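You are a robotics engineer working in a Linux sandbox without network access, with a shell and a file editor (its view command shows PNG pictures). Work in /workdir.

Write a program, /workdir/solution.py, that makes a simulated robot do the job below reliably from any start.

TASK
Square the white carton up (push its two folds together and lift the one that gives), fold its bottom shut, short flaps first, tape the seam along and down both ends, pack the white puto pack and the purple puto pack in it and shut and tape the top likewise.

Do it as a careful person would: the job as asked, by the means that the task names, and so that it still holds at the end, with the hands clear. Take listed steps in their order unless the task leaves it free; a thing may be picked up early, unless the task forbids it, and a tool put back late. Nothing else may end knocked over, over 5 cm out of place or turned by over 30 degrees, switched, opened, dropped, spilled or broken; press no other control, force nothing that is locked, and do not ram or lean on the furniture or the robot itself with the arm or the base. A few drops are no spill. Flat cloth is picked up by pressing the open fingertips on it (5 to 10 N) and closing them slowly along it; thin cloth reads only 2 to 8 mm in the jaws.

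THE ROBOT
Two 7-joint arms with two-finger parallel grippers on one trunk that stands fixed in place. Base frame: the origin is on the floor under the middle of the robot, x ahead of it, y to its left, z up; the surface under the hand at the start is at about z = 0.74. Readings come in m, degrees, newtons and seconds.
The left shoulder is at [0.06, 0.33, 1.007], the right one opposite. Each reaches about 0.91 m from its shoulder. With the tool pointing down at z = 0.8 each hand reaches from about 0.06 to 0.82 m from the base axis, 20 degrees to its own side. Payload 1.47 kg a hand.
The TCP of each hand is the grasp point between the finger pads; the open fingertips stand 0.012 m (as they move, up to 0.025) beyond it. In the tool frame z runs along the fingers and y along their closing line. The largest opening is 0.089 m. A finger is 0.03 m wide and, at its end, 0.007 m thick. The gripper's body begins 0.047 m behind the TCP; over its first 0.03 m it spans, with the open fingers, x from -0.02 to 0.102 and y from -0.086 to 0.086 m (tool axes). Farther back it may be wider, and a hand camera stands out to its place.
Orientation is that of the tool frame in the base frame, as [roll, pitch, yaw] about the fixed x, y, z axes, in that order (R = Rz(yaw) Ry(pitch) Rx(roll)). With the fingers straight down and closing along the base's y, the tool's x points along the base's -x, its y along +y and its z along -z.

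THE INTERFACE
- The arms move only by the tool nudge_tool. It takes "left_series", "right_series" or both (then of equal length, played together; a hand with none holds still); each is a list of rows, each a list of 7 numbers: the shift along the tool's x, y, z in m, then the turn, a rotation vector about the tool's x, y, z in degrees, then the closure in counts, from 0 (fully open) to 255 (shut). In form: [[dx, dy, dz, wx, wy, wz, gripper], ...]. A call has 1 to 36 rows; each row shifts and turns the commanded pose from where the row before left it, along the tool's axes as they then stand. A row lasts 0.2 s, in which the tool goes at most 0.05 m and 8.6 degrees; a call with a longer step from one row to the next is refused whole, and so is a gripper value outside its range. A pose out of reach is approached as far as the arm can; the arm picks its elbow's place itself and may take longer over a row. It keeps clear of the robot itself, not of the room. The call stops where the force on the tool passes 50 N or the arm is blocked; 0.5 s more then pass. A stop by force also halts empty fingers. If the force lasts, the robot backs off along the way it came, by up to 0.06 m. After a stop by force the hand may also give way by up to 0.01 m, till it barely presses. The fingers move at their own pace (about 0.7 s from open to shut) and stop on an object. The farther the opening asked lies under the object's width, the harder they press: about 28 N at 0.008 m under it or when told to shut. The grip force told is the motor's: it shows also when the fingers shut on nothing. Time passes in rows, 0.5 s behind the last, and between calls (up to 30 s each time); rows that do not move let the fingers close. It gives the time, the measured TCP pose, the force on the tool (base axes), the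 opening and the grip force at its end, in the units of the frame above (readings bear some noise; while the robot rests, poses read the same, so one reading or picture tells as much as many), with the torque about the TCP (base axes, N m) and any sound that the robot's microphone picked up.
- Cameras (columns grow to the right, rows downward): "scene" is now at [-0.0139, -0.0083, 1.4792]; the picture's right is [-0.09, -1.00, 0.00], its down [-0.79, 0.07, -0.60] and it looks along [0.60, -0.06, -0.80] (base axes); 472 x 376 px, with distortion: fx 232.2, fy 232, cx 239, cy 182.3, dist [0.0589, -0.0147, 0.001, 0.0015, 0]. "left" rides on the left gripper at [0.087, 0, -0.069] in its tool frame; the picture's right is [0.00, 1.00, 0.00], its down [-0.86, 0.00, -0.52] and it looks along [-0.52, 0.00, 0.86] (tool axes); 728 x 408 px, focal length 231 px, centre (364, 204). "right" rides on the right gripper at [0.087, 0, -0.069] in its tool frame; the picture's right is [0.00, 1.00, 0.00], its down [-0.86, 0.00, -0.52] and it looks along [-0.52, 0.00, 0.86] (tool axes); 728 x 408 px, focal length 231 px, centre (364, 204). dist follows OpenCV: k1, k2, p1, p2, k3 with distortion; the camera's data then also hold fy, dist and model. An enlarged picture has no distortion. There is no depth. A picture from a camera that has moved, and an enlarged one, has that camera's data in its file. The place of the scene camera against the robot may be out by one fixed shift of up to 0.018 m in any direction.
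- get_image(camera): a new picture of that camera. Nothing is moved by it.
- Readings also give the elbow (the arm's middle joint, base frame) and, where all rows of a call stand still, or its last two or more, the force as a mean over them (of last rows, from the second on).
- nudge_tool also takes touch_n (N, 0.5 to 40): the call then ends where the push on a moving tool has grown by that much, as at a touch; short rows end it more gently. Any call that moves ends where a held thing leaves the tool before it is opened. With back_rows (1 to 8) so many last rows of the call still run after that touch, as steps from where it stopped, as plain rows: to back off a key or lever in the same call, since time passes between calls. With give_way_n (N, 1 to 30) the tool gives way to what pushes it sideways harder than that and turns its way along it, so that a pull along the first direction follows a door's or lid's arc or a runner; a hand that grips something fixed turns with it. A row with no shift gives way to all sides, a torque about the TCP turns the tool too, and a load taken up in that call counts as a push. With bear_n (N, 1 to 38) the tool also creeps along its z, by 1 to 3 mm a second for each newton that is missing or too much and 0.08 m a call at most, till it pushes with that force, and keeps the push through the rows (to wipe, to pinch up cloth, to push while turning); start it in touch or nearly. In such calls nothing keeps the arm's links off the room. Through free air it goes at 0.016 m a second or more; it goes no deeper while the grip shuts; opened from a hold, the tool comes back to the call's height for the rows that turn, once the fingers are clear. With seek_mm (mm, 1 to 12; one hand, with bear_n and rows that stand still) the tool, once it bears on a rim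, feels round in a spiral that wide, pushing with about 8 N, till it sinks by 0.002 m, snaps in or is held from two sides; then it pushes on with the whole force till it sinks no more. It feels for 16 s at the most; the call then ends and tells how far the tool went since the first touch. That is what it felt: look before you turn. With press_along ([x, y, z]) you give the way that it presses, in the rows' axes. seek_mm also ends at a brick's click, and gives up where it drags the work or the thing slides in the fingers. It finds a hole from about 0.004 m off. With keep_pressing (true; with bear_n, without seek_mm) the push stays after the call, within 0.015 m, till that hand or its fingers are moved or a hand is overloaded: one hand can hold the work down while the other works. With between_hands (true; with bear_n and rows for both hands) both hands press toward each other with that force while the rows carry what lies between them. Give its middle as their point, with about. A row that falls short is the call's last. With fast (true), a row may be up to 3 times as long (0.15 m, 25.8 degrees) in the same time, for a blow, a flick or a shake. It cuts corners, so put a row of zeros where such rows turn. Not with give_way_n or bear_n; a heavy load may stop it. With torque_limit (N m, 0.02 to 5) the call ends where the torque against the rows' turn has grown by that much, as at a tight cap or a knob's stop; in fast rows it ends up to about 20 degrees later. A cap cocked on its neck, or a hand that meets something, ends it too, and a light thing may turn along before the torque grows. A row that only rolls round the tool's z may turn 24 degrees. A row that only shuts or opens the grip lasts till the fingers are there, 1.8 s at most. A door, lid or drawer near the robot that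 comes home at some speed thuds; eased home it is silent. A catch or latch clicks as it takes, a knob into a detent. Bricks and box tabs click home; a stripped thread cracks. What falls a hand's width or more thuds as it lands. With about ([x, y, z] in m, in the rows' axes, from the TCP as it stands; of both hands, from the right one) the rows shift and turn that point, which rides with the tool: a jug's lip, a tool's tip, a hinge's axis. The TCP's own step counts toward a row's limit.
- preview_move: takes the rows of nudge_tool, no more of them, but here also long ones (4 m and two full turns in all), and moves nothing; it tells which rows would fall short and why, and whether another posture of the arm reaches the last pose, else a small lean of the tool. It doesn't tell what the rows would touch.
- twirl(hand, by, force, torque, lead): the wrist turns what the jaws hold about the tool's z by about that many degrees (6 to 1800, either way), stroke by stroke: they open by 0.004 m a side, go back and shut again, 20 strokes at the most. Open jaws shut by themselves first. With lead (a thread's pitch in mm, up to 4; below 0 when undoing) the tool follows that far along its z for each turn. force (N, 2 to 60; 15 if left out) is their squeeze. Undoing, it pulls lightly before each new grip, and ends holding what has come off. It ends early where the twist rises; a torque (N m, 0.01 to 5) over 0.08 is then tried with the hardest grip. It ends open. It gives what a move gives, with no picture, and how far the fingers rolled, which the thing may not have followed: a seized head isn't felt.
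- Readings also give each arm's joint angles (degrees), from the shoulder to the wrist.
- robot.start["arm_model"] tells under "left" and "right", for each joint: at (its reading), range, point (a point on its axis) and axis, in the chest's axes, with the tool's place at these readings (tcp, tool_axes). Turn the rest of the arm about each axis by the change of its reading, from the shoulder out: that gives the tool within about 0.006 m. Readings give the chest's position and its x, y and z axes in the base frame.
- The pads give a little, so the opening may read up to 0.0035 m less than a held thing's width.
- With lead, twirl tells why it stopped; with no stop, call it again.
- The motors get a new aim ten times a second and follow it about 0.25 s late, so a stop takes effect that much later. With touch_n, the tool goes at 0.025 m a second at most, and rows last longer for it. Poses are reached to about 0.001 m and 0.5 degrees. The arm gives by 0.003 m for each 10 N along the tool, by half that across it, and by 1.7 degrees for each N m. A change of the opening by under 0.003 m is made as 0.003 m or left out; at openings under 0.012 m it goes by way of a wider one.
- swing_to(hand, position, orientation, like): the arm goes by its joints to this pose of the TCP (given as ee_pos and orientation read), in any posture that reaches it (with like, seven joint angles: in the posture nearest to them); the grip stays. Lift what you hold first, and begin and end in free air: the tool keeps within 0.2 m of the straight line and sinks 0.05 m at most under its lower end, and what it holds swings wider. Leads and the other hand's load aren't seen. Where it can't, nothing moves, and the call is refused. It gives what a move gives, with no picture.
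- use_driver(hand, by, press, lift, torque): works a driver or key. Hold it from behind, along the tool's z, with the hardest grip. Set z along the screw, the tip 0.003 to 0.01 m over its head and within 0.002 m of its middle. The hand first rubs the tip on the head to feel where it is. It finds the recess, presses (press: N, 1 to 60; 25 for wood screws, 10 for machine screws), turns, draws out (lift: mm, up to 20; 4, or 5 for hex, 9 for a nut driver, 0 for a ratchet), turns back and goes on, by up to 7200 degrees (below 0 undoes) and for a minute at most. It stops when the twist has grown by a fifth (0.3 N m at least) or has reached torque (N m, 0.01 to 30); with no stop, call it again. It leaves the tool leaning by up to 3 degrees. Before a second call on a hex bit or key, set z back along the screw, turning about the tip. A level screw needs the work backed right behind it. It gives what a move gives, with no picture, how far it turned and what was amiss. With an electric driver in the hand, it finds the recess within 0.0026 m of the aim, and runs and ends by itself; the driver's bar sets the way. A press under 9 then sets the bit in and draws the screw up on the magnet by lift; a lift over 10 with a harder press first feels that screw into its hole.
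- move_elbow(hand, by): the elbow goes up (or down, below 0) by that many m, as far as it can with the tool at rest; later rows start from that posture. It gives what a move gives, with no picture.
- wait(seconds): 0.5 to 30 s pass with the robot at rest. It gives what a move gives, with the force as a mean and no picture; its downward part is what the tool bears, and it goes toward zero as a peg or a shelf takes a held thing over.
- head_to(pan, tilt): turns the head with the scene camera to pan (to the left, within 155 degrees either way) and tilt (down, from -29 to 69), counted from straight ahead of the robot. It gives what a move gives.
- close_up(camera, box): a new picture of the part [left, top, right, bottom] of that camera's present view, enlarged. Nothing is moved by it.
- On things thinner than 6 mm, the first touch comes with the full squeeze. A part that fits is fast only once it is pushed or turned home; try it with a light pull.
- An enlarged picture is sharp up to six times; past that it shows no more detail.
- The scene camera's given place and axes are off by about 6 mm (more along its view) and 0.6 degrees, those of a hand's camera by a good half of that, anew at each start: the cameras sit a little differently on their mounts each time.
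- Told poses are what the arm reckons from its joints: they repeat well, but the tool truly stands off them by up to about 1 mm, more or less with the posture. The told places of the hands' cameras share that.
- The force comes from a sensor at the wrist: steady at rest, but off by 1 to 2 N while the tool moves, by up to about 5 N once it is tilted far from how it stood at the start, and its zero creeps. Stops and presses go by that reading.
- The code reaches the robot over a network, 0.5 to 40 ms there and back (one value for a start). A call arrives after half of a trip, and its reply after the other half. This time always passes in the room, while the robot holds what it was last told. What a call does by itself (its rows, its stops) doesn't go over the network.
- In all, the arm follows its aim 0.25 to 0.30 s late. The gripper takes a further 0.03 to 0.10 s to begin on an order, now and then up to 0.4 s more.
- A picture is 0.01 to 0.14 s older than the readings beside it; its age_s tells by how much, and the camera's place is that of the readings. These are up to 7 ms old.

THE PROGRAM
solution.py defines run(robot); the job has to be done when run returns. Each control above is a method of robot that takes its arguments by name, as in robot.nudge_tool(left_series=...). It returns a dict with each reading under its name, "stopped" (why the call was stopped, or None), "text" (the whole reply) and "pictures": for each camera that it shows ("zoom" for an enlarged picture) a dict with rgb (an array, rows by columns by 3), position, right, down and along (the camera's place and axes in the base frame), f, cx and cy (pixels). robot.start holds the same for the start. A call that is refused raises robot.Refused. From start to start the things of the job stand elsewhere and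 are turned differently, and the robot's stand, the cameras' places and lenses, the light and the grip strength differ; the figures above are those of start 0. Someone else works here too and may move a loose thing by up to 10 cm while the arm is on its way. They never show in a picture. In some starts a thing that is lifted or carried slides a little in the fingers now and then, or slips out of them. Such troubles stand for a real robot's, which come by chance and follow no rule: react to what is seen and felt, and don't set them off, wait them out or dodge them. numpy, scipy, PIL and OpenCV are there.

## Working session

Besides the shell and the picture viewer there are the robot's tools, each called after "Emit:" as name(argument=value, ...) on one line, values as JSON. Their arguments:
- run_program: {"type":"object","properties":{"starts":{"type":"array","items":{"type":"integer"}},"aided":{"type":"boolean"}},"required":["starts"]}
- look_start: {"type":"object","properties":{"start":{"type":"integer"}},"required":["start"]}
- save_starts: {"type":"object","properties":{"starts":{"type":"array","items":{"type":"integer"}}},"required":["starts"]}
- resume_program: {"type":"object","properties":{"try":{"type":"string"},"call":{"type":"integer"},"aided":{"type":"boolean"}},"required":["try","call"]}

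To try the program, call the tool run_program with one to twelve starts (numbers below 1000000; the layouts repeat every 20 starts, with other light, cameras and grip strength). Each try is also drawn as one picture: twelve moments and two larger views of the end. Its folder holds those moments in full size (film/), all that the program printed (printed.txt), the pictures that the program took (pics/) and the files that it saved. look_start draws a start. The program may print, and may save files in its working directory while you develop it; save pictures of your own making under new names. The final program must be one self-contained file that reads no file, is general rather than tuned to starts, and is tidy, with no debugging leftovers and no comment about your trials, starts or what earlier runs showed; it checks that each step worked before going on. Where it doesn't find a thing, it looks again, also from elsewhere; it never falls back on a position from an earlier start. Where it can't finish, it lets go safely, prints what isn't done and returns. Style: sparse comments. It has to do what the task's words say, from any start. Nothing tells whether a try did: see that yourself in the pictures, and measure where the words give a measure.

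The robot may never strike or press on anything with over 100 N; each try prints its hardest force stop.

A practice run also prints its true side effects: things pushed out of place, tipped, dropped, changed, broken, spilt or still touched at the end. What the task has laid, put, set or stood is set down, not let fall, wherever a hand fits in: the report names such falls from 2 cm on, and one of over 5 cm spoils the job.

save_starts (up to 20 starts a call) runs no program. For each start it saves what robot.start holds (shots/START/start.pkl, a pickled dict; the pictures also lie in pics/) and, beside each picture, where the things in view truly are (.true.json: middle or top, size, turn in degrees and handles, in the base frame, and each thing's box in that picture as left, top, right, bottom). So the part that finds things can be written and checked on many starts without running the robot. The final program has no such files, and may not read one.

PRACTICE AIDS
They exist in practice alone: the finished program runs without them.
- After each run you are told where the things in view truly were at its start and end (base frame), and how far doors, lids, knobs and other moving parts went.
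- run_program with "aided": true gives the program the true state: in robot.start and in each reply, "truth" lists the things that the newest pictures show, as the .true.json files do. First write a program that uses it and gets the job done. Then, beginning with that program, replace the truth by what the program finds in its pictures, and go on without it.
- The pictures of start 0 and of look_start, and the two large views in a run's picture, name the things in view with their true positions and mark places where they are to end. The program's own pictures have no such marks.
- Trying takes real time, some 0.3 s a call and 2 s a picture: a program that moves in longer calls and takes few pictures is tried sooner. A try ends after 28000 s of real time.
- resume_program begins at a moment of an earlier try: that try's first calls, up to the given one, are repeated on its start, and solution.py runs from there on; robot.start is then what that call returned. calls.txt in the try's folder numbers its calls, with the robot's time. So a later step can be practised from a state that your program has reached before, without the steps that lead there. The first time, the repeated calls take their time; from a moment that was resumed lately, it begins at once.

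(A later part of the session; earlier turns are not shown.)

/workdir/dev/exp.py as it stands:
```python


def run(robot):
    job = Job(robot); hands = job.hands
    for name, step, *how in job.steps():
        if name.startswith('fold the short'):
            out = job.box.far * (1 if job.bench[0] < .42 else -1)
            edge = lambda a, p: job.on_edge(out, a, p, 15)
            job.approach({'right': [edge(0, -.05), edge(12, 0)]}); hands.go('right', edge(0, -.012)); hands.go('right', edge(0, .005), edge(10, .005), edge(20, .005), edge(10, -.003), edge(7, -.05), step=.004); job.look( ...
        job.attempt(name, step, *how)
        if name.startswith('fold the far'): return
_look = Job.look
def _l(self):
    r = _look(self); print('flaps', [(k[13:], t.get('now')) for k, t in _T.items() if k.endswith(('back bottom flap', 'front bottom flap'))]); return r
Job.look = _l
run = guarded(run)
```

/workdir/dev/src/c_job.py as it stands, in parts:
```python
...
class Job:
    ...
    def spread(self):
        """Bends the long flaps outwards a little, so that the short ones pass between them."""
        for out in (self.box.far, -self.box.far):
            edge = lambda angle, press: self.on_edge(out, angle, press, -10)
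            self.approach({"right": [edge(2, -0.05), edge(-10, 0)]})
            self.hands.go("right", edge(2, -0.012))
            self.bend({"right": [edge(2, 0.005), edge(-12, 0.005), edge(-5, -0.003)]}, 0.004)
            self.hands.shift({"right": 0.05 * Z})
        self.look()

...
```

Emit:
run_program(starts=[3,4], aided=true)

```text
start 3: the program ran to its end; ended at 328 s after 173 calls; force stops 0; side effects: none; picture: runs/080_start3/film.png
truly, at the start (base frame, m): white carton middle [0.366, -0.015, 0.741], turned -90.0 degrees; white puto pack middle [0.424, 0.156, 0.762], turned 0.0 degrees; white carton inside top [0.321, -0.015, 0.818], turned -90.0 degrees; purple puto pack middle [0.381, 0.318, 0.762], turned 57.0 degrees; white carton left wall middle [0.366, 0.02, 0.748], turned to 2.0 degrees (shut 90.0, open 0.0); white carton left top flap middle [0.451, 0.02, 0.748], turned to 0.0 degrees (shut 90.0, open 0.0); white carton front top flap middle [0.454, -0.015, 0.741], turned to 0.0 degrees (shut 90.0, open 0.0); white carton left bottom flap middle [0.281, 0.02, 0.748], turned to 0.0 degrees (shut 90.0, open 0.0); white carton front bottom flap middle [0.278, -0.015, 0.741], turned to 0.0 degrees (shut 90.0, open 0.0); white carton back wall middle [0.366, -0.165, 0.75], turned to 178.0 degrees (shut 90.0, open 0.0); white carton back top flap middle [0.454, -0.165, 0.75], turned to 0.0 degrees (shut 90.0, open 0.0); white carton back bottom flap middle [0.278, -0.165, 0.75], turned to 0.0 degrees (shut 90.0, open 0.0); carton leaflet middle [0.735, -0.09, 0.873], turned -90.0 degrees
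truly, at the end (base frame, m): white carton middle [0.325, -0.091, 0.865], turned -90.0 degrees; white puto pack middle [0.399, 0.339, 0.762], turned 0.0 degrees; white carton inside top [0.402, -0.091, 0.91], turned -90.0 degrees; purple puto pack middle [0.398, 0.48, 0.762], turned 0.0 degrees; white carton right bottom flap middle [0.402, -0.164, 0.914], turned to 87.0 degrees (shut 90.0, open 0.0); white carton left bottom flap middle [0.402, -0.017, 0.914], turned to 86.8 degrees (shut 90.0, open 0.0); white carton right wall middle [0.402, -0.202, 0.865], turned to 89.8 degrees (shut 90.0, open 0.0); white carton left wall middle [0.402, 0.021, 0.865], turned to 89.8 degrees (shut 90.0, open 0.0); white carton front bottom flap middle [0.353, -0.091, 0.942], turned to 46.1 degrees (shut 90.0, open 0.0); white carton back bottom flap middle [0.45, -0.091, 0.941], turned to 48.3 degrees (shut 90.0, open 0.0); white carton right top flap middle [0.402, -0.202, 0.781], turned to -0.0 degrees (shut 90.0, open 0.0); white carton left top flap middle [0.402, 0.021, 0.781], turned to -0.0 degrees (shut 90.0, open 0.0); white carton back wall middle [0.479, -0.091, 0.865], turned to 90.2 degrees (shut 90.0, open 0.0); red tape gun middle [0.488, -0.452, 0.769], turned 6.0 degrees; white carton front top flap middle [0.326, -0.091, 0.778], turned to 1.0 degrees (shut 90.0, open 0.0); white carton back top flap middle [0.478, -0.091, 0.778], turned to 1.6 degrees (shut 90.0, open 0.0)
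truly, parts that move: white carton left wall turns from 90 (shut) to 0 (open) degrees: 2 at the start, 2 to 134.8 on the way, 89.8 at the end; white carton left top flap turns from 90 (shut) to 0 (open) degrees: 0 at the start, 0 to 0 on the way, -0 at the end; white carton front top flap turns from 90 (shut) to 0 (open) degrees: 0 at the start, -1.4 to 1.9 on the way, 1 at the end; white carton left bottom flap turns from 90 (shut) to 0 (open) degrees: 0 at the start, 0 to 113.8 on the way, 86.8 at the end; white carton front bottom flap turns from 90 (shut) to 0 (open) degrees: 0 at the start, 0 to 84.8 on the way, 46.1 at the end; white carton back wall turns from 90 (shut) to 0 (open) degrees: 178 at the start, 45.2 to 178 on the way, 90.2 at the end; white carton back top flap turns from 90 (shut) to 0 (open) degrees: 0 at the start, -0.8 to 3.4 on the way, 1.6 at the end; white carton back bottom flap turns from 90 (shut) to 0 (open) degrees: 0 at the start, 0 to 86.6 on the way, 48.3 at the end

start 4: the program ran to its end; ended at 355 s after 200 calls; force stops 0; side effects: none; picture: runs/080_start4/film.png
truly, at the start (base frame, m): white carton middle [0.501, -0.062, 0.741], turned -114.0 degrees; white puto pack middle [0.546, 0.198, 0.762], turned 14.0 degrees; white carton inside top [0.461, -0.044, 0.818], turned -114.0 degrees; purple puto pack middle [0.474, 0.313, 0.762], turned 10.0 degrees; white carton back wall middle [0.442, -0.199, 0.75], turned to 178.0 degrees (shut 90.0, open 0.0); white carton back bottom flap middle [0.361, -0.164, 0.75], turned to 0.0 degrees (shut 90.0, open 0.0); white carton back top flap middle [0.522, -0.234, 0.75], turned to 0.0 degrees (shut 90.0, open 0.0); white carton front bottom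 flap middle [0.421, -0.027, 0.741], turned to 0.0 degrees (shut 90.0, open 0.0); white carton left wall middle [0.515, -0.03, 0.748], turned to 2.0 degrees (shut 90.0, open 0.0); white carton left bottom flap middle [0.438, 0.004, 0.748], turned to 0.0 degrees (shut 90.0, open 0.0); white carton front top flap middle [0.582, -0.097, 0.741], turned to 0.0 degrees (shut 90.0, open 0.0); white carton left top flap middle [0.593, -0.063, 0.748], turned to 0.0 degrees (shut 90.0, open 0.0); red tape gun middle [0.541, -0.434, 0.769], turned 27.0 degrees
truly, at the end (base frame, m): white carton middle [0.386, -0.085, 0.865], turned -89.0 degrees; white puto pack middle [0.442, 0.34, 0.762], turned 0.0 degrees; white carton inside top [0.463, -0.084, 0.91], turned -89.0 degrees; purple puto pack middle [0.439, 0.48, 0.762], turned 0.0 degrees; white carton right bottom flap middle [0.464, -0.158, 0.914], turned to 87.1 degrees (shut 90.0, open 0.0); white carton left bottom flap middle [0.461, -0.01, 0.914], turned to 86.9 degrees (shut 90.0, open 0.0); white carton right wall middle [0.465, -0.196, 0.865], turned to 89.7 degrees (shut 90.0, open 0.0); white carton left wall middle [0.461, 0.028, 0.865], turned to 89.7 degrees (shut 90.0, open 0.0); white carton front bottom flap middle [0.414, -0.084, 0.942], turned to 46.2 degrees (shut 90.0, open 0.0); white carton back bottom flap middle [0.511, -0.083, 0.941], turned to 48.5 degrees (shut 90.0, open 0.0); white carton right top flap middle [0.464, -0.196, 0.781], turned to -0.0 degrees (shut 90.0, open 0.0); white carton left top flap middle [0.461, 0.028, 0.781], turned to -0.0 degrees (shut 90.0, open 0.0); red tape gun middle [0.531, -0.456, 0.769], turned 6.0 degrees; white carton back wall middle [0.539, -0.083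, 0.865], turned to 90.3 degrees (shut 90.0, open 0.0); white carton front top flap middle [0.387, -0.085, 0.778], turned to 0.9 degrees (shut 90.0, open 0.0); white carton back top flap middle [0.538, -0.083, 0.778], turned to 1.6 degrees (shut 90.0, open 0.0)
truly, parts that move: white carton back wall turns from 90 (shut) to 0 (open) degrees: 178 at the start, 45.1 to 178 on the way, 90.3 at the end; white carton back bottom flap turns from 90 (shut) to 0 (open) degrees: 0 at the start, -0.2 to 86.7 on the way, 48.5 at the end; white carton back top flap turns from 90 (shut) to 0 (open) degrees: 0 at the start, 0 to 4.6 on the way, 1.6 at the end; white carton front bottom flap turns from 90 (shut) to 0 (open) degrees: 0 at the start, 0 to 85.1 on the way, 46.2 at the end; white carton left wall turns from 90 (shut) to 0 (open) degrees: 2 at the start, 2 to 134.9 on the way, 89.7 at the end; white carton left bottom flap turns from 90 (shut) to 0 (open) degrees: 0 at the start, 0 to 112.6 on the way, 86.9 at the end; white carton front top flap turns from 90 (shut) to 0 (open) degrees: 0 at the start, -1 to 1.6 on the way, 0.9 at the end; white carton left top flap turns from 90 (shut) to 0 (open) degrees: 0 at the start, 0 to 0 on the way, -0 at the end
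```

```bash
cd /workdir; for s in 3 4; do grep -A400 -m1 "carton inverted" runs/080_start$s/log.txt | grep -vE "look:|approach:|carry:" | head -26 | sed 's/ q\[[^]]*\]//g; s/\b0\./\./g' | cut -c1-150; echo; done
```

```text
   V38 carton inverted [ .41  -.089] .3 err[-2.  1.] .1
flaps [('front bottom flap', .1), ('back bottom flap', .0)]
217 r[.495 -.089 1.026] F[0 -.3 .1]  
223 r[.496 -.089 1.062] F[0 .3 -.5]  
   V44 carton inverted [ .4   -.089] .3 err[-2.  2.] .1
flaps [('front bottom flap', .1), ('back bottom flap', 2.1)]
234 fold_short:1084 l[.4 .071 .984] F[-.2 .1 .2] r[.401 -.248 .983] F[0 -.1 .3]  
241 fold_short:1085 l[.4 -.021 .926] F[.7 0 4 ] e[1 -2 3] r[.4 -.158 .925] F[.5 -.1 2.9]  
252 fold_short:1089 l[.4 -.011 .966] F[-.1 -.2 0 ] r[.4 -.169 .964] F[.2 .1 .1]  
253 fold_short:1090 l[.4 .02 1.066] F[0 -.4 .3] r[.4 -.198 1.063] F[.3 -.1 -.4]  
   V50 carton inverted [ .398 -.089] .2 err[-4.  1.] -.1
flaps [('front bottom flap', .1), ('back bottom flap', 2.1)]
   V50 flap 70
   V50 flap 70
258 fold_near:1106 SW l[.428 .111 1.047] F[-.2 .2 -.2]  
267 fold_near:1108 l[.429 -.088 .978] F[-.1 -.1 .1] r[.305 -.089 1.024] F[-.2 .1 0 ]  
269 fold_near:1109 l[.429 -.088 .918] F[-.2 0 2.9]  
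271 fold_near:1110 r[.312 -.089 1.012] F[0 -.6 2.4]  
274 bend:1057 r[.35 -.088 1.004] F[-1.5 -1.6 6.3] e[-0 0 3]  
277 fold_near:1112 l[.428 .151 1.046] F[-.1 -.1 .1]  
281 bend:1057 r[.386 -.088 .95 ] F[-1.1 .7 3.8] e[-1 1 2]  
288 let_rise:1129 r[.358 -.089 .998] F[-.1 -.2 .1]  
289 let_rise:1130 r[.358 -.089 1.087] F[0 .1 0 ]  
   V56 carton inverted [ .4   -.089] .0 err[-3.  1.] .0
flaps [('front bottom flap', 46.6), ('back bottom flap', 2.0)]
   V56 flap 50

   V35 carton inverted [ .453 -.088] .1 err[1. 1.] -.5
flaps [('front bottom flap', .1), ('back bottom flap', .0)]
201 r[.366 -.09 1.026] F[-.1 .3 .1]  
208 r[.365 -.09 1.062] F[0 .2 -.1]  
   V41 carton inverted [ .461 -.09 ] .5 err[1. .] -.3
flaps [('front bottom flap', 3.4), ('back bottom flap', .0)]
218 fold_short:1084 l[.459 .068 .984] F[-.2 .2 0 ] r[.462 -.25 .984] F[.1 .1 0 ]  
220 fold_short:1085 l[.461 .041 .985] F[0 2.1 -.4] r[.463 -.222 .986] F[.2 -1.9 -.3] row 9 (left hand): touch 
fold the short bottom flaps: the short flaps jam on the long ones
222 free_hand:1411 l[.46 .049 1.015] F[0 0 -.3]  
223 free_hand:1412 l[.459 .048 1.071] F[-.1 .4 -.5] e[-2 -0 1]  
224 free_hand:1411 r[.462 -.23 1.016] F[.2 .1 -.6]  
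225 free_hand:1412 r[.463 -.23 1.071] F[0 0 -.7]  
   V47 carton inverted [ .461 -.088] 1.0 err[ . -1.] -.3
flaps [('front bottom flap', 3.4), ('back bottom flap', .0)]
236 spread:1065 r[.529 -.087 1.028] F[-.2 -.2 .3]  
240 bend:1057 r[.54 -.087 1.017] F[-.3 -.1 -.2]  
240 spread:1067 r[.539 -.087 1.067] F[0 -.3 -.2]  
243 spread:1065 r[.394 -.089 1.026] F[.5 .3 .1]  
247 bend:1057 r[.383 -.09 1.017] F[.7 .4 .1]  
248 spread:1067 r[.382 -.09 1.068] F[.7 .3 -.2]  
   V56 carton inverted [ .46  -.083] .6 err[1. 5.] -.5
flaps [('front bottom flap', 2.0), ('back bottom flap', -.2)]
258 fold_short:1084 l[.458 .077 .984] F[-.1 -.3 0 ] r[.461 -.243 .984] F[.3 .1 -.1]  
266 fold_short:1085 l[.458 -.014 .927] F[-.2 .4 4.2] e[-0 -1 4] r[.46 -.152 .925] F[0 -.1 4.2]  
276 fold_short:1089 l[.458 -.005 .966] F[0 -.3 .1] r[.46 -.162 .966] F[0 0 -.3]  
```

```bash
cd /workdir; sed -i 's/edge(-12, 0.005), edge(-5, -0.003)/edge(-14, 0.005), edge(-6, -0.003)/; s/\[edge(2, -0.05), edge(-10, 0)\]/[edge(2, -0.05), edge(-14, 0)]/' dev/src/c_job.py; cp dev/exp_whole.py dev/exp.py; dev/build.sh; rm -rf dev/src_081; cp -r dev/src dev/src_081
```

```text
(no output)
```

Emit:
run_program(starts=[76,77,78,79,80,81,82,83,84,85,86,87])

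```text
start 76: the program ran to its end; ended at 856 s after 484 calls; force stops 0; side effects: none; picture: runs/081_start76/film.png
truly, at the start (base frame, m): white carton middle [0.516, -0.065, 0.741], turned -90.0 degrees; white puto pack middle [0.546, 0.12, 0.762], turned -2.0 degrees; white carton inside top [0.471, -0.065, 0.818], turned -90.0 degrees; purple puto pack middle [0.489, 0.246, 0.762], turned -7.0 degrees; white carton back bottom flap middle [0.428, -0.215, 0.75], turned to 0.0 degrees (shut 90.0, open 0.0); white carton back wall middle [0.516, -0.215, 0.75], turned to 178.0 degrees (shut 90.0, open 0.0); white carton front bottom flap middle [0.428, -0.065, 0.741], turned to 0.0 degrees (shut 90.0, open 0.0); white carton left bottom flap middle [0.431, -0.03, 0.748], turned to 0.0 degrees (shut 90.0, open 0.0); white carton left wall middle [0.516, -0.03, 0.748], turned to 2.0 degrees (shut 90.0, open 0.0); white carton back top flap middle [0.604, -0.215, 0.75], turned to 0.0 degrees (shut 90.0, open 0.0); white carton front top flap middle [0.604, -0.065, 0.741], turned to 0.0 degrees (shut 90.0, open 0.0); white carton left top flap middle [0.601, -0.03, 0.748], turned to 0.0 degrees (shut 90.0, open 0.0); red tape gun middle [0.54, -0.466, 0.769], turned 10.0 degrees
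truly, at the end (base frame, m): white carton middle [0.575, -0.161, 0.791], turned -90.0 degrees; red tape gun middle [0.543, -0.467, 0.769], turned 9.0 degrees; white carton left top flap middle [0.498, -0.087, 0.838], turned to 90.0 degrees (shut 90.0, open 0.0); white carton right top flap middle [0.498, -0.235, 0.838], turned to 90.0 degrees (shut 90.0, open 0.0); white carton left wall middle [0.498, -0.049, 0.791], turned to 89.9 degrees (shut 90.0, open 0.0); white carton right wall middle [0.498, -0.273, 0.791], turned to 89.9 degrees (shut 90.0, open 0.0); white carton back top flap middle [0.46, -0.161, 0.841], turned to 90.1 degrees (shut 90.0, open 0.0); white carton front top flap middle [0.537, -0.161, 0.841], turned to 90.3 degrees (shut 90.0, open 0.0); white carton back wall middle [0.422, -0.161, 0.791], turned to 90.1 degrees (shut 90.0, open 0.0)
truly, parts that move: white carton back bottom flap turns from 90 (shut) to 0 (open) degrees: 0 at the start, 0 to 90.3 on the way, 90 at the end; white carton back wall turns from 90 (shut) to 0 (open) degrees: 178 at the start, 45 to 178 on the way, 90.1 at the end; white carton front bottom flap turns from 90 (shut) to 0 (open) degrees: 0 at the start, 0 to 90.3 on the way, 90 at the end; white carton left bottom flap turns from 90 (shut) to 0 (open) degrees: 0 at the start, 0 to 116.5 on the way, 89.7 at the end; white carton left wall turns from 90 (shut) to 0 (open) degrees: 2 at the start, 2 to 135 on the way, 89.9 at the end; white carton back top flap turns from 90 (shut) to 0 (open) degrees: 0 at the start, -3 to 90.3 on the way, 90.1 at the end; white carton front top flap turns from 90 (shut) to 0 (open) degrees: 0 at the start, -1.8 to 90.3 on the way, 90.3 at the end; white carton left top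 flap turns from 90 (shut) to 0 (open) degrees: 0 at the start, 0 to 113.1 on the way, 90 at the end

start 77: the program ran to its end; ended at 838 s after 491 calls; force stops 0; side effects: none; picture: runs/081_start77/film.png
truly, at the start (base frame, m): white puto pack middle [0.492, 0.011, 0.762], turned -5.0 degrees; white carton inside top [0.487, -0.169, 0.818], turned -102.0 degrees; purple puto pack middle [0.455, 0.165, 0.762], turned -60.0 degrees; white carton back bottom flap middle [0.414, -0.307, 0.75], turned to 0.0 degrees (shut 90.0, open 0.0); white carton front bottom flap middle [0.445, -0.16, 0.741], turned to 0.0 degrees (shut 90.0, open 0.0); white carton left bottom flap middle [0.455, -0.126, 0.748], turned to 0.0 degrees (shut 90.0, open 0.0); white carton back wall middle [0.501, -0.325, 0.75], turned to 178.0 degrees (shut 90.0, open 0.0); white carton left wall middle [0.538, -0.143, 0.748], turned to 2.0 degrees (shut 90.0, open 0.0); white carton back top flap middle [0.587, -0.342, 0.75], turned to 0.0 degrees (shut 90.0, open 0.0); white carton front top flap middle [0.617, -0.196, 0.741], turned to 0.0 degrees (shut 90.0, open 0.0); white carton left top flap middle [0.621, -0.16, 0.748], turned to 0.0 degrees (shut 90.0, open 0.0); red tape gun middle [0.487, -0.536, 0.769], turned 18.0 degrees
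truly, at the end (base frame, m): white carton middle [0.572, -0.159, 0.791], turned -90.0 degrees; red tape gun middle [0.488, -0.539, 0.769], turned 17.0 degrees; white carton left top flap middle [0.495, -0.085, 0.838], turned to 90.0 degrees (shut 90.0, open 0.0); white carton left wall middle [0.495, -0.047, 0.791], turned to 89.9 degrees (shut 90.0, open 0.0); white carton back top flap middle [0.457, -0.159, 0.841], turned to 90.1 degrees (shut 90.0, open 0.0); white carton front top flap middle [0.534, -0.159, 0.841], turned to 90.3 degrees (shut 90.0, open 0.0); white carton right top flap middle [0.496, -0.233, 0.838], turned to 90.0 degrees (shut 90.0, open 0.0); white carton right wall middle [0.496, -0.271, 0.791], turned to 89.9 degrees (shut 90.0, open 0.0); white carton back wall middle [0.419, -0.159, 0.791], turned to 90.1 degrees (shut 90.0, open 0.0)
truly, parts that move: white carton back bottom flap turns from 90 (shut) to 0 (open) degrees: 0 at the start, 0 to 90.3 on the way, 90 at the end; white carton front bottom flap turns from 90 (shut) to 0 (open) degrees: 0 at the start, 0 to 90.3 on the way, 90 at the end; white carton left bottom flap turns from 90 (shut) to 0 (open) degrees: 0 at the start, 0 to 110.1 on the way, 89.7 at the end; white carton back wall turns from 90 (shut) to 0 (open) degrees: 178 at the start, 45 to 178 on the way, 90.1 at the end; white carton left wall turns from 90 (shut) to 0 (open) degrees: 2 at the start, 2 to 135 on the way, 89.9 at the end; white carton back top flap turns from 90 (shut) to 0 (open) degrees: 0 at the start, -2.8 to 90.3 on the way, 90.1 at the end; white carton front top flap turns from 90 (shut) to 0 (open) degrees: 0 at the start, -2 to 90.3 on the way, 90.3 at the end; white carton left top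 flap turns from 90 (shut) to 0 (open) degrees: 0 at the start, 0 to 113.5 on the way, 90 at the end

start 78: the program ran to its end; ended at 841 s after 493 calls; force stops 0; side effects: none; picture: runs/081_start78/film.png
truly, at the start (base frame, m): white carton middle [0.465, -0.075, 0.741], turned -91.0 degrees; white puto pack middle [0.496, 0.113, 0.762], turned -165.0 degrees; white carton inside top [0.42, -0.074, 0.818], turned -91.0 degrees; purple puto pack middle [0.505, 0.26, 0.762], turned -28.0 degrees; white carton left wall middle [0.465, -0.039, 0.748], turned to 2.0 degrees (shut 90.0, open 0.0); white carton back wall middle [0.463, -0.224, 0.75], turned to 178.0 degrees (shut 90.0, open 0.0); white carton front bottom flap middle [0.377, -0.074, 0.741], turned to 0.0 degrees (shut 90.0, open 0.0); white carton left bottom flap middle [0.38, -0.039, 0.748], turned to 0.0 degrees (shut 90.0, open 0.0); white carton back bottom flap middle [0.375, -0.224, 0.75], turned to 0.0 degrees (shut 90.0, open 0.0); white carton front top flap middle [0.552, -0.075, 0.741], turned to 0.0 degrees (shut 90.0, open 0.0); white carton left top flap middle [0.549, -0.04, 0.748], turned to 0.0 degrees (shut 90.0, open 0.0); white carton back top flap middle [0.551, -0.225, 0.75], turned to 0.0 degrees (shut 90.0, open 0.0); carton leaflet middle [0.749, -0.047, 0.873], turned -99.0 degrees
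truly, at the end (base frame, m): white carton middle [0.522, -0.159, 0.791], turned -90.0 degrees; red tape gun middle [0.549, -0.504, 0.769], turned 7.0 degrees; white carton left top flap middle [0.446, -0.085, 0.838], turned to 90.0 degrees (shut 90.0, open 0.0); white carton left wall middle [0.446, -0.047, 0.791], turned to 89.9 degrees (shut 90.0, open 0.0); white carton back top flap middle [0.407, -0.158, 0.841], turned to 90.1 degrees (shut 90.0, open 0.0); white carton front top flap middle [0.484, -0.158, 0.841], turned to 90.3 degrees (shut 90.0, open 0.0); white carton right top flap middle [0.445, -0.232, 0.838], turned to 90.0 degrees (shut 90.0, open 0.0); white carton right wall middle [0.445, -0.27, 0.791], turned to 89.9 degrees (shut 90.0, open 0.0); white carton back wall middle [0.369, -0.158, 0.791], turned to 90.1 degrees (shut 90.0, open 0.0); carton leaflet middle [0.749, -0.047, 0.873], turned -99.0 degrees
truly, parts that move: white carton left wall turns from 90 (shut) to 0 (open) degrees: 2 at the start, 2 to 134.9 on the way, 89.9 at the end; white carton back wall turns from 90 (shut) to 0 (open) degrees: 178 at the start, 45.1 to 178 on the way, 90.1 at the end; white carton front bottom flap turns from 90 (shut) to 0 (open) degrees: 0 at the start, 0 to 90.3 on the way, 90 at the end; white carton left bottom flap turns from 90 (shut) to 0 (open) degrees: 0 at the start, 0 to 111.6 on the way, 89.7 at the end; white carton back bottom flap turns from 90 (shut) to 0 (open) degrees: 0 at the start, 0 to 90.3 on the way, 90 at the end; white carton front top flap turns from 90 (shut) to 0 (open) degrees: 0 at the start, -1.7 to 90.3 on the way, 90.3 at the end; white carton left top flap turns from 90 (shut) to 0 (open) degrees: 0 at the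 start, 0 to 113.2 on the way, 90 at the end; white carton back top flap turns from 90 (shut) to 0 (open) degrees: 0 at the start, -2.9 to 90.3 on the way, 90.1 at the end

start 79: the program ran to its end; ended at 861 s after 508 calls; force stops 0; side effects: none; picture: runs/081_start79/film.png
truly, at the start (base frame, m): white carton middle [0.528, -0.107, 0.741], turned -118.0 degrees; white puto pack middle [0.598, 0.133, 0.762], turned 2.0 degrees; white carton inside top [0.488, -0.086, 0.818], turned -118.0 degrees; purple puto pack middle [0.534, 0.26, 0.762], turned 164.0 degrees; white carton front top flap middle [0.606, -0.147, 0.741], turned to 0.0 degrees (shut 90.0, open 0.0); white carton left top flap middle [0.619, -0.115, 0.748], turned to 0.0 degrees (shut 90.0, open 0.0); white carton back top flap middle [0.536, -0.28, 0.75], turned to 0.0 degrees (shut 90.0, open 0.0); white carton left wall middle [0.544, -0.075, 0.748], turned to 2.0 degrees (shut 90.0, open 0.0); white carton back wall middle [0.458, -0.239, 0.75], turned to 178.0 degrees (shut 90.0, open 0.0); white carton left bottom flap middle [0.469, -0.036, 0.748], turned to 0.0 degrees (shut 90.0, open 0.0); white carton front bottom flap middle [0.45, -0.066, 0.741], turned to 0.0 degrees (shut 90.0, open 0.0); white carton back bottom flap middle [0.38, -0.198, 0.75], turned to 0.0 degrees (shut 90.0, open 0.0); carton leaflet middle [0.923, -0.136, 0.873], turned -82.0 degrees; red tape gun middle [0.529, -0.493, 0.769], turned 16.0 degrees
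truly, at the end (base frame, m): white carton middle [0.551, -0.161, 0.791], turned -90.0 degrees; red tape gun middle [0.533, -0.492, 0.769], turned 15.0 degrees; white carton left top flap middle [0.475, -0.087, 0.838], turned to 90.0 degrees (shut 90.0, open 0.0); white carton left wall middle [0.475, -0.049, 0.791], turned to 89.9 degrees (shut 90.0, open 0.0); white carton right top flap middle [0.474, -0.234, 0.838], turned to 90.0 degrees (shut 90.0, open 0.0); white carton right wall middle [0.474, -0.272, 0.791], turned to 89.9 degrees (shut 90.0, open 0.0); white carton back top flap middle [0.436, -0.161, 0.841], turned to 90.1 degrees (shut 90.0, open 0.0); white carton front top flap middle [0.513, -0.161, 0.841], turned to 90.3 degrees (shut 90.0, open 0.0); white carton back wall middle [0.398, -0.161, 0.791], turned to 90.1 degrees (shut 90.0, open 0.0)
truly, parts that move: white carton front top flap turns from 90 (shut) to 0 (open) degrees: 0 at the start, -1.6 to 90.3 on the way, 90.3 at the end; white carton left top flap turns from 90 (shut) to 0 (open) degrees: 0 at the start, 0 to 113.8 on the way, 90 at the end; white carton back top flap turns from 90 (shut) to 0 (open) degrees: 0 at the start, -2.9 to 90.3 on the way, 90.1 at the end; white carton left wall turns from 90 (shut) to 0 (open) degrees: 2 at the start, 2 to 134.9 on the way, 89.9 at the end; white carton back wall turns from 90 (shut) to 0 (open) degrees: 178 at the start, 45.1 to 178 on the way, 90.1 at the end; white carton left bottom flap turns from 90 (shut) to 0 (open) degrees: 0 at the start, 0 to 115.5 on the way, 89.7 at the end; white carton front bottom flap turns from 90 (shut) to 0 (open) degrees: 0 at the start, 0 to 90.3 on the way, 90 at the end; white carton back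 bottom flap turns from 90 (shut) to 0 (open) degrees: 0 at the start, 0 to 90.3 on the way, 90 at the end

start 80: the program ran to its end; ended at 868 s after 498 calls; force stops 0; side effects: none; picture: runs/081_start80/film.png
truly, at the start (base frame, m): white puto pack middle [0.525, 0.056, 0.762], turned -4.0 degrees; white carton inside top [0.442, -0.143, 0.818], turned -102.0 degrees; purple puto pack middle [0.614, 0.177, 0.762], turned -11.0 degrees; white carton front bottom flap middle [0.399, -0.134, 0.741], turned to 0.0 degrees (shut 90.0, open 0.0); white carton back bottom flap middle [0.368, -0.281, 0.75], turned to 0.0 degrees (shut 90.0, open 0.0); white carton left bottom flap middle [0.41, -0.1, 0.748], turned to 0.0 degrees (shut 90.0, open 0.0); white carton back wall middle [0.453, -0.299, 0.75], turned to 178.0 degrees (shut 90.0, open 0.0); white carton left wall middle [0.493, -0.118, 0.748], turned to 2.0 degrees (shut 90.0, open 0.0); white carton front top flap middle [0.571, -0.171, 0.741], turned to 0.0 degrees (shut 90.0, open 0.0); white carton left top flap middle [0.575, -0.136, 0.748], turned to 0.0 degrees (shut 90.0, open 0.0); white carton back top flap middle [0.539, -0.318, 0.75], turned to 0.0 degrees (shut 90.0, open 0.0); red tape gun middle [0.6, -0.454, 0.769], turned 28.0 degrees
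truly, at the end (base frame, m): white carton middle [0.53, -0.162, 0.791], turned -90.0 degrees; red tape gun middle [0.602, -0.452, 0.769], turned 28.0 degrees; white carton left top flap middle [0.453, -0.088, 0.838], turned to 89.9 degrees (shut 90.0, open 0.0); white carton left wall middle [0.453, -0.05, 0.791], turned to 89.9 degrees (shut 90.0, open 0.0); white carton right wall middle [0.453, -0.274, 0.791], turned to 89.9 degrees (shut 90.0, open 0.0); white carton back top flap middle [0.415, -0.162, 0.841], turned to 90.1 degrees (shut 90.0, open 0.0); white carton front top flap middle [0.492, -0.162, 0.841], turned to 90.3 degrees (shut 90.0, open 0.0); white carton back wall middle [0.377, -0.162, 0.791], turned to 90.1 degrees (shut 90.0, open 0.0)
truly, parts that move: white carton front bottom flap turns from 90 (shut) to 0 (open) degrees: 0 at the start, 0 to 90.3 on the way, 90 at the end; white carton back bottom flap turns from 90 (shut) to 0 (open) degrees: 0 at the start, 0 to 90.3 on the way, 90 at the end; white carton left bottom flap turns from 90 (shut) to 0 (open) degrees: 0 at the start, 0 to 110.2 on the way, 89.7 at the end; white carton back wall turns from 90 (shut) to 0 (open) degrees: 178 at the start, 45 to 178 on the way, 90.1 at the end; white carton left wall turns from 90 (shut) to 0 (open) degrees: 2 at the start, 2 to 135 on the way, 89.9 at the end; white carton front top flap turns from 90 (shut) to 0 (open) degrees: 0 at the start, -1.7 to 90.3 on the way, 90.3 at the end; white carton left top flap turns from 90 (shut) to 0 (open) degrees: 0 at the start, 0 to 114.7 on the way, 89.9 at the end; white carton back top flap turns from 90 (shut) to 0 (open) degrees: 0 at the start, -3.3 to 90.3 on the way, 90.1 at the end

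start 81: the program ran to its end; ended at 855 s after 496 calls; force stops 0; side effects: none; picture: runs/081_start81/film.png
truly, at the start (base frame, m): white carton middle [0.459, -0.1, 0.741], turned -73.0 degrees; white puto pack middle [0.425, 0.087, 0.762], turned 13.0 degrees; white carton inside top [0.416, -0.113, 0.818], turned -73.0 degrees; purple puto pack middle [0.54, 0.217, 0.762], turned -20.0 degrees; white carton back bottom flap middle [0.418, -0.269, 0.75], turned to 0.0 degrees (shut 90.0, open 0.0); steamer cloth middle [0.822, 0.315, 0.767], its own corners [[0.744, 0.368, 0.743], [0.711, 0.264, 0.742], [0.856, 0.244, 0.74], [0.85, 0.453, 0.787]], 25% lying open; white carton back wall middle [0.503, -0.243, 0.75], turned to 178.0 degrees (shut 90.0, open 0.0); white carton left top flap middle [0.53, -0.042, 0.748], turned to 0.0 degrees (shut 90.0, open 0.0); white carton front bottom flap middle [0.375, -0.125, 0.741], turned to 0.0 degrees (shut 90.0, open 0.0); white carton left bottom flap middle [0.368, -0.091, 0.748], turned to 0.0 degrees (shut 90.0, open 0.0); white carton left wall middle [0.449, -0.066, 0.748], turned to 2.0 degrees (shut 90.0, open 0.0); white carton front top flap middle [0.543, -0.074, 0.741], turned to 0.0 degrees (shut 90.0, open 0.0); white carton back top flap middle [0.587, -0.218, 0.75], turned to 0.0 degrees (shut 90.0, open 0.0); carton leaflet middle [0.842, -0.104, 0.873], turned -101.0 degrees
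truly, at the end (base frame, m): white carton middle [0.537, -0.159, 0.791], turned -90.0 degrees; red tape gun middle [0.571, -0.513, 0.769], turned 12.0 degrees; white carton left top flap middle [0.46, -0.086, 0.838], turned to 89.9 degrees (shut 90.0, open 0.0); white carton left wall middle [0.46, -0.048, 0.791], turned to 89.9 degrees (shut 90.0, open 0.0); white carton back top flap middle [0.422, -0.159, 0.841], turned to 90.1 degrees (shut 90.0, open 0.0); white carton front top flap middle [0.499, -0.159, 0.841], turned to 90.2 degrees (shut 90.0, open 0.0); white carton right top flap middle [0.46, -0.233, 0.838], turned to 89.9 degrees (shut 90.0, open 0.0); white carton right wall middle [0.46, -0.271, 0.791], turned to 89.9 degrees (shut 90.0, open 0.0); white carton back wall middle [0.384, -0.159, 0.791], turned to 90.1 degrees (shut 90.0, open 0.0)
truly, parts that move: white carton back bottom flap turns from 90 (shut) to 0 (open) degrees: 0 at the start, 0 to 90.3 on the way, 90 at the end; white carton back wall turns from 90 (shut) to 0 (open) degrees: 178 at the start, 45.1 to 178 on the way, 90.1 at the end; white carton left top flap turns from 90 (shut) to 0 (open) degrees: 0 at the start, 0 to 113.6 on the way, 89.9 at the end; white carton front bottom flap turns from 90 (shut) to 0 (open) degrees: 0 at the start, 0 to 90.3 on the way, 90 at the end; white carton left bottom flap turns from 90 (shut) to 0 (open) degrees: 0 at the start, 0 to 109.6 on the way, 89.7 at the end; white carton left wall turns from 90 (shut) to 0 (open) degrees: 2 at the start, 2 to 134.9 on the way, 89.9 at the end; white carton front top flap turns from 90 (shut) to 0 (open) degrees: 0 at the start, -1.5 to 90.3 on the way, 90.2 at the end; white carton back top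 flap turns from 90 (shut) to 0 (open) degrees: 0 at the start, -2.7 to 90.3 on the way, 90.1 at the end

start 82: the program ran to its end; ended at 875 s after 501 calls; force stops 0; side effects: none; picture: runs/081_start82/film.png
truly, at the start (base frame, m): white carton middle [0.415, -0.239, 0.741], turned -117.0 degrees; white puto pack middle [0.467, -0.045, 0.762], turned -7.0 degrees; white carton inside top [0.375, -0.218, 0.818], turned -117.0 degrees; purple puto pack middle [0.381, 0.123, 0.762], turned 143.0 degrees; white carton back top flap middle [0.424, -0.412, 0.75], turned to 0.0 degrees (shut 90.0, open 0.0); red tape gun middle [0.48, -0.55, 0.769], turned 9.0 degrees; white carton back wall middle [0.346, -0.372, 0.75], turned to 178.0 degrees (shut 90.0, open 0.0); white carton front top flap middle [0.493, -0.279, 0.741], turned to 0.0 degrees (shut 90.0, open 0.0); white carton left top flap middle [0.506, -0.246, 0.748], turned to 0.0 degrees (shut 90.0, open 0.0); white carton left wall middle [0.431, -0.207, 0.748], turned to 2.0 degrees (shut 90.0, open 0.0); white carton back bottom flap middle [0.268, -0.331, 0.75], turned to 0.0 degrees (shut 90.0, open 0.0); carton leaflet middle [0.715, -0.232, 0.873], turned -88.0 degrees; white carton front bottom flap middle [0.337, -0.198, 0.741], turned to 0.0 degrees (shut 90.0, open 0.0); white carton left bottom flap middle [0.356, -0.169, 0.748], turned to 0.0 degrees (shut 90.0, open 0.0); steamer cloth middle [0.772, 0.215, 0.767], its own corners [[0.695, 0.268, 0.743], [0.661, 0.163, 0.742], [0.806, 0.143, 0.74], [0.8, 0.353, 0.787]], 25% lying open
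truly, at the end (base frame, m): white carton middle [0.488, -0.161, 0.791], turned -90.0 degrees; red tape gun middle [0.481, -0.556, 0.769], turned 7.0 degrees; white carton left top flap middle [0.411, -0.087, 0.838], turned to 90.0 degrees (shut 90.0, open 0.0); white carton left wall middle [0.411, -0.049, 0.791], turned to 89.9 degrees (shut 90.0, open 0.0); white carton back top flap middle [0.372, -0.161, 0.841], turned to 90.1 degrees (shut 90.0, open 0.0); white carton front top flap middle [0.45, -0.161, 0.841], turned to 90.3 degrees (shut 90.0, open 0.0); white carton right wall middle [0.411, -0.272, 0.791], turned to 89.9 degrees (shut 90.0, open 0.0); white carton right top flap middle [0.411, -0.234, 0.838], turned to 90.0 degrees (shut 90.0, open 0.0); white carton back wall middle [0.334, -0.161, 0.791], turned to 90.1 degrees (shut 90.0, open 0.0)
truly, parts that move: white carton back top flap turns from 90 (shut) to 0 (open) degrees: 0 at the start, -3.2 to 90.3 on the way, 90.1 at the end; white carton back wall turns from 90 (shut) to 0 (open) degrees: 178 at the start, 45 to 178 on the way, 90.1 at the end; white carton front top flap turns from 90 (shut) to 0 (open) degrees: 0 at the start, -1.5 to 90.3 on the way, 90.3 at the end; white carton left top flap turns from 90 (shut) to 0 (open) degrees: 0 at the start, 0 to 114.1 on the way, 90 at the end; white carton left wall turns from 90 (shut) to 0 (open) degrees: 2 at the start, 2 to 135 on the way, 89.9 at the end; white carton back bottom flap turns from 90 (shut) to 0 (open) degrees: 0 at the start, 0 to 90.3 on the way, 90 at the end; white carton front bottom flap turns from 90 (shut) to 0 (open) degrees: 0 at the start, 0 to 90.3 on the way, 90 at the end; white carton left bottom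 flap turns from 90 (shut) to 0 (open) degrees: 0 at the start, 0 to 109.7 on the way, 89.7 at the end

start 83: the program ran to its end; ended at 2702 s after 1680 calls; force stops 0; side effects: none; picture: runs/081_start83/film.png
truly, at the start (base frame, m): white carton middle [0.366, -0.015, 0.741], turned -90.0 degrees; white puto pack middle [0.424, 0.156, 0.762], turned 0.0 degrees; white carton inside top [0.321, -0.015, 0.818], turned -90.0 degrees; purple puto pack middle [0.381, 0.318, 0.762], turned 57.0 degrees; white carton back top flap middle [0.454, -0.165, 0.75], turned to 0.0 degrees (shut 90.0, open 0.0); white carton front top flap middle [0.454, -0.015, 0.741], turned to 0.0 degrees (shut 90.0, open 0.0); carton leaflet middle [0.735, -0.09, 0.873], turned -90.0 degrees; white carton left top flap middle [0.451, 0.02, 0.748], turned to 0.0 degrees (shut 90.0, open 0.0); white carton back wall middle [0.366, -0.165, 0.75], turned to 178.0 degrees (shut 90.0, open 0.0); white carton left wall middle [0.366, 0.02, 0.748], turned to 2.0 degrees (shut 90.0, open 0.0); white carton back bottom flap middle [0.278, -0.165, 0.75], turned to 0.0 degrees (shut 90.0, open 0.0); white carton front bottom flap middle [0.278, -0.015, 0.741], turned to 0.0 degrees (shut 90.0, open 0.0); white carton left bottom flap middle [0.281, 0.02, 0.748], turned to 0.0 degrees (shut 90.0, open 0.0); steamer cloth middle [0.722, 0.415, 0.767], its own corners [[0.644, 0.468, 0.743], [0.611, 0.364, 0.742], [0.756, 0.344, 0.74], [0.75, 0.553, 0.787]], 25% lying open; red tape gun middle [0.39, -0.416, 0.769], turned 10.0 degrees
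truly, at the end (base frame, m): white carton middle [0.488, -0.159, 0.791], turned -90.0 degrees; white carton right top flap middle [0.411, -0.232, 0.838], turned to 89.9 degrees (shut 90.0, open 0.0); red tape gun middle [0.39, -0.414, 0.769], turned 9.0 degrees; white carton left top flap middle [0.412, -0.085, 0.838], turned to 89.9 degrees (shut 90.0, open 0.0); white carton right wall middle [0.411, -0.27, 0.791], turned to 89.7 degrees (shut 90.0, open 0.0); white carton left wall middle [0.412, -0.047, 0.791], turned to 89.7 degrees (shut 90.0, open 0.0); white carton back top flap middle [0.373, -0.159, 0.841], turned to 90.1 degrees (shut 90.0, open 0.0); white carton front top flap middle [0.45, -0.158, 0.841], turned to 90.2 degrees (shut 90.0, open 0.0); white carton back wall middle [0.335, -0.158, 0.791], turned to 90.3 degrees (shut 90.0, open 0.0)
truly, parts that move: white carton back top flap turns from 90 (shut) to 0 (open) degrees: 0 at the start, -3 to 90.3 on the way, 90.1 at the end; white carton front top flap turns from 90 (shut) to 0 (open) degrees: 0 at the start, -1.9 to 90.3 on the way, 90.2 at the end; white carton left top flap turns from 90 (shut) to 0 (open) degrees: 0 at the start, 0 to 114.6 on the way, 89.9 at the end; white carton back wall turns from 90 (shut) to 0 (open) degrees: 178 at the start, 45 to 178 on the way, 90.3 at the end; white carton left wall turns from 90 (shut) to 0 (open) degrees: 2 at the start, 2 to 135 on the way, 89.7 at the end; white carton back bottom flap turns from 90 (shut) to 0 (open) degrees: 0 at the start, 0 to 90.3 on the way, 90 at the end; white carton front bottom flap turns from 90 (shut) to 0 (open) degrees: 0 at the start, 0 to 90.3 on the way, 90 at the end; white carton left bottom flap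 turns from 90 (shut) to 0 (open) degrees: 0 at the start, 0 to 117.5 on the way, 89.7 at the end

start 84: the program ran to its end; ended at 837 s after 496 calls; force stops 0; side effects: none; picture: runs/081_start84/film.png
truly, at the start (base frame, m): white carton middle [0.501, -0.062, 0.741], turned -114.0 degrees; white puto pack middle [0.546, 0.198, 0.762], turned 14.0 degrees; white carton inside top [0.461, -0.044, 0.818], turned -114.0 degrees; purple puto pack middle [0.474, 0.312, 0.762], turned 10.0 degrees; white carton back wall middle [0.442, -0.2, 0.75], turned to 178.0 degrees (shut 90.0, open 0.0); white carton left wall middle [0.515, -0.03, 0.748], turned to 2.0 degrees (shut 90.0, open 0.0); white carton back bottom flap middle [0.361, -0.164, 0.75], turned to 0.0 degrees (shut 90.0, open 0.0); white carton front bottom flap middle [0.421, -0.027, 0.741], turned to 0.0 degrees (shut 90.0, open 0.0); white carton left bottom flap middle [0.438, 0.004, 0.748], turned to 0.0 degrees (shut 90.0, open 0.0); white carton back top flap middle [0.522, -0.235, 0.75], turned to 0.0 degrees (shut 90.0, open 0.0); white carton front top flap middle [0.582, -0.097, 0.741], turned to 0.0 degrees (shut 90.0, open 0.0); white carton left top flap middle [0.593, -0.064, 0.748], turned to 0.0 degrees (shut 90.0, open 0.0); steamer cloth middle [0.872, 0.415, 0.767], its own corners [[0.795, 0.468, 0.743], [0.761, 0.363, 0.742], [0.906, 0.343, 0.74], [0.9, 0.553, 0.787]], 25% lying open; red tape gun middle [0.54, -0.434, 0.769], turned 27.0 degrees
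truly, at the end (base frame, m): white carton middle [0.527, -0.161, 0.791], turned -90.0 degrees; red tape gun middle [0.541, -0.434, 0.769], turned 26.0 degrees; white carton right top flap middle [0.45, -0.234, 0.838], turned to 90.0 degrees (shut 90.0, open 0.0); white carton left top flap middle [0.45, -0.087, 0.838], turned to 90.0 degrees (shut 90.0, open 0.0); white carton right wall middle [0.45, -0.272, 0.791], turned to 89.9 degrees (shut 90.0, open 0.0); white carton left wall middle [0.45, -0.049, 0.791], turned to 89.9 degrees (shut 90.0, open 0.0); white carton front top flap middle [0.489, -0.161, 0.841], turned to 90.3 degrees (shut 90.0, open 0.0); white carton back top flap middle [0.412, -0.161, 0.841], turned to 90.1 degrees (shut 90.0, open 0.0); white carton back wall middle [0.374, -0.161, 0.791], turned to 90.1 degrees (shut 90.0, open 0.0)
truly, parts that move: white carton back wall turns from 90 (shut) to 0 (open) degrees: 178 at the start, 45.1 to 178 on the way, 90.1 at the end; white carton left wall turns from 90 (shut) to 0 (open) degrees: 2 at the start, 2 to 134.9 on the way, 89.9 at the end; white carton back bottom flap turns from 90 (shut) to 0 (open) degrees: 0 at the start, 0 to 90.3 on the way, 90 at the end; white carton front bottom flap turns from 90 (shut) to 0 (open) degrees: 0 at the start, 0 to 90.3 on the way, 90 at the end; white carton left bottom flap turns from 90 (shut) to 0 (open) degrees: 0 at the start, 0 to 117.8 on the way, 89.7 at the end; white carton back top flap turns from 90 (shut) to 0 (open) degrees: 0 at the start, -2.8 to 90.3 on the way, 90.1 at the end; white carton front top flap turns from 90 (shut) to 0 (open) degrees: 0 at the start, -1.9 to 90.3 on the way, 90.3 at the end; white carton left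 top flap turns from 90 (shut) to 0 (open) degrees: 0 at the start, 0 to 114.5 on the way, 90 at the end

start 85: the program ran to its end; ended at 851 s after 497 calls; force stops 0; side effects: none; picture: runs/081_start85/film.png
truly, at the start (base frame, m): white carton middle [0.361, -0.173, 0.741], turned -100.0 degrees; white puto pack middle [0.523, 0.027, 0.762], turned -173.0 degrees; white carton inside top [0.317, -0.165, 0.818], turned -100.0 degrees; purple puto pack middle [0.358, 0.167, 0.762], turned -153.0 degrees; white carton back top flap middle [0.422, -0.336, 0.75], turned to 0.0 degrees (shut 90.0, open 0.0); white carton front top flap middle [0.448, -0.188, 0.741], turned to 0.0 degrees (shut 90.0, open 0.0); carton leaflet middle [0.747, -0.157, 0.873], turned -89.0 degrees; white carton left top flap middle [0.451, -0.153, 0.748], turned to 0.0 degrees (shut 90.0, open 0.0); white carton back wall middle [0.336, -0.321, 0.75], turned to 178.0 degrees (shut 90.0, open 0.0); red tape gun middle [0.472, -0.606, 0.769], turned 22.0 degrees; white carton left wall middle [0.367, -0.138, 0.748], turned to 2.0 degrees (shut 90.0, open 0.0); white carton back bottom flap middle [0.249, -0.306, 0.75], turned to 0.0 degrees (shut 90.0, open 0.0); white carton left bottom flap middle [0.284, -0.124, 0.748], turned to 0.0 degrees (shut 90.0, open 0.0); white carton front bottom flap middle [0.275, -0.158, 0.741], turned to 0.0 degrees (shut 90.0, open 0.0); steamer cloth middle [0.772, 0.265, 0.767], its own corners [[0.695, 0.318, 0.743], [0.661, 0.213, 0.742], [0.806, 0.193, 0.74], [0.8, 0.403, 0.787]], 25% lying open
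truly, at the end (base frame, m): white carton middle [0.489, -0.159, 0.791], turned -90.0 degrees; red tape gun middle [0.473, -0.611, 0.769], turned 21.0 degrees; white carton left top flap middle [0.412, -0.086, 0.838], turned to 89.9 degrees (shut 90.0, open 0.0); white carton left wall middle [0.412, -0.048, 0.791], turned to 89.8 degrees (shut 90.0, open 0.0); white carton back top flap middle [0.373, -0.159, 0.841], turned to 90.1 degrees (shut 90.0, open 0.0); white carton front top flap middle [0.451, -0.159, 0.841], turned to 90.2 degrees (shut 90.0, open 0.0); white carton back wall middle [0.335, -0.159, 0.791], turned to 90.2 degrees (shut 90.0, open 0.0); white carton right top flap middle [0.412, -0.233, 0.838], turned to 89.9 degrees (shut 90.0, open 0.0); white carton right wall middle [0.412, -0.271, 0.791], turned to 89.8 degrees (shut 90.0, open 0.0)
truly, parts that move: white carton back top flap turns from 90 (shut) to 0 (open) degrees: 0 at the start, -2.9 to 90.3 on the way, 90.1 at the end; white carton front top flap turns from 90 (shut) to 0 (open) degrees: 0 at the start, -1.6 to 90.3 on the way, 90.2 at the end; white carton left top flap turns from 90 (shut) to 0 (open) degrees: 0 at the start, 0 to 114.4 on the way, 89.9 at the end; white carton back wall turns from 90 (shut) to 0 (open) degrees: 178 at the start, 45.2 to 178 on the way, 90.2 at the end; white carton left wall turns from 90 (shut) to 0 (open) degrees: 2 at the start, 2 to 134.8 on the way, 89.8 at the end; white carton back bottom flap turns from 90 (shut) to 0 (open) degrees: 0 at the start, -1.1 to 90.3 on the way, 90 at the end; white carton left bottom flap turns from 90 (shut) to 0 (open) degrees: 0 at the start, 0 to 117.3 on the way, 89.7 at the end; white carton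 front bottom flap turns from 90 (shut) to 0 (open) degrees: 0 at the start, 0 to 90.3 on the way, 90 at the end

start 86: the program ran to its end; ended at 842 s after 486 calls; force stops 0; side effects: none; picture: runs/081_start86/film.png
truly, at the start (base frame, m): white carton middle [0.516, -0.015, 0.741], turned -90.0 degrees; white puto pack middle [0.546, 0.17, 0.762], turned -2.0 degrees; white carton inside top [0.471, -0.015, 0.818], turned -90.0 degrees; purple puto pack middle [0.616, 0.321, 0.762], turned -161.0 degrees; white carton back bottom flap middle [0.428, -0.165, 0.75], turned to 0.0 degrees (shut 90.0, open 0.0); white carton front bottom flap middle [0.428, -0.015, 0.741], turned to 0.0 degrees (shut 90.0, open 0.0); white carton left bottom flap middle [0.431, 0.02, 0.748], turned to 0.0 degrees (shut 90.0, open 0.0); white carton back wall middle [0.516, -0.165, 0.75], turned to 178.0 degrees (shut 90.0, open 0.0); white carton left wall middle [0.516, 0.02, 0.748], turned to 2.0 degrees (shut 90.0, open 0.0); white carton left top flap middle [0.601, 0.02, 0.748], turned to 0.0 degrees (shut 90.0, open 0.0); white carton back top flap middle [0.604, -0.165, 0.75], turned to 0.0 degrees (shut 90.0, open 0.0); white carton front top flap middle [0.604, -0.015, 0.741], turned to 0.0 degrees (shut 90.0, open 0.0)
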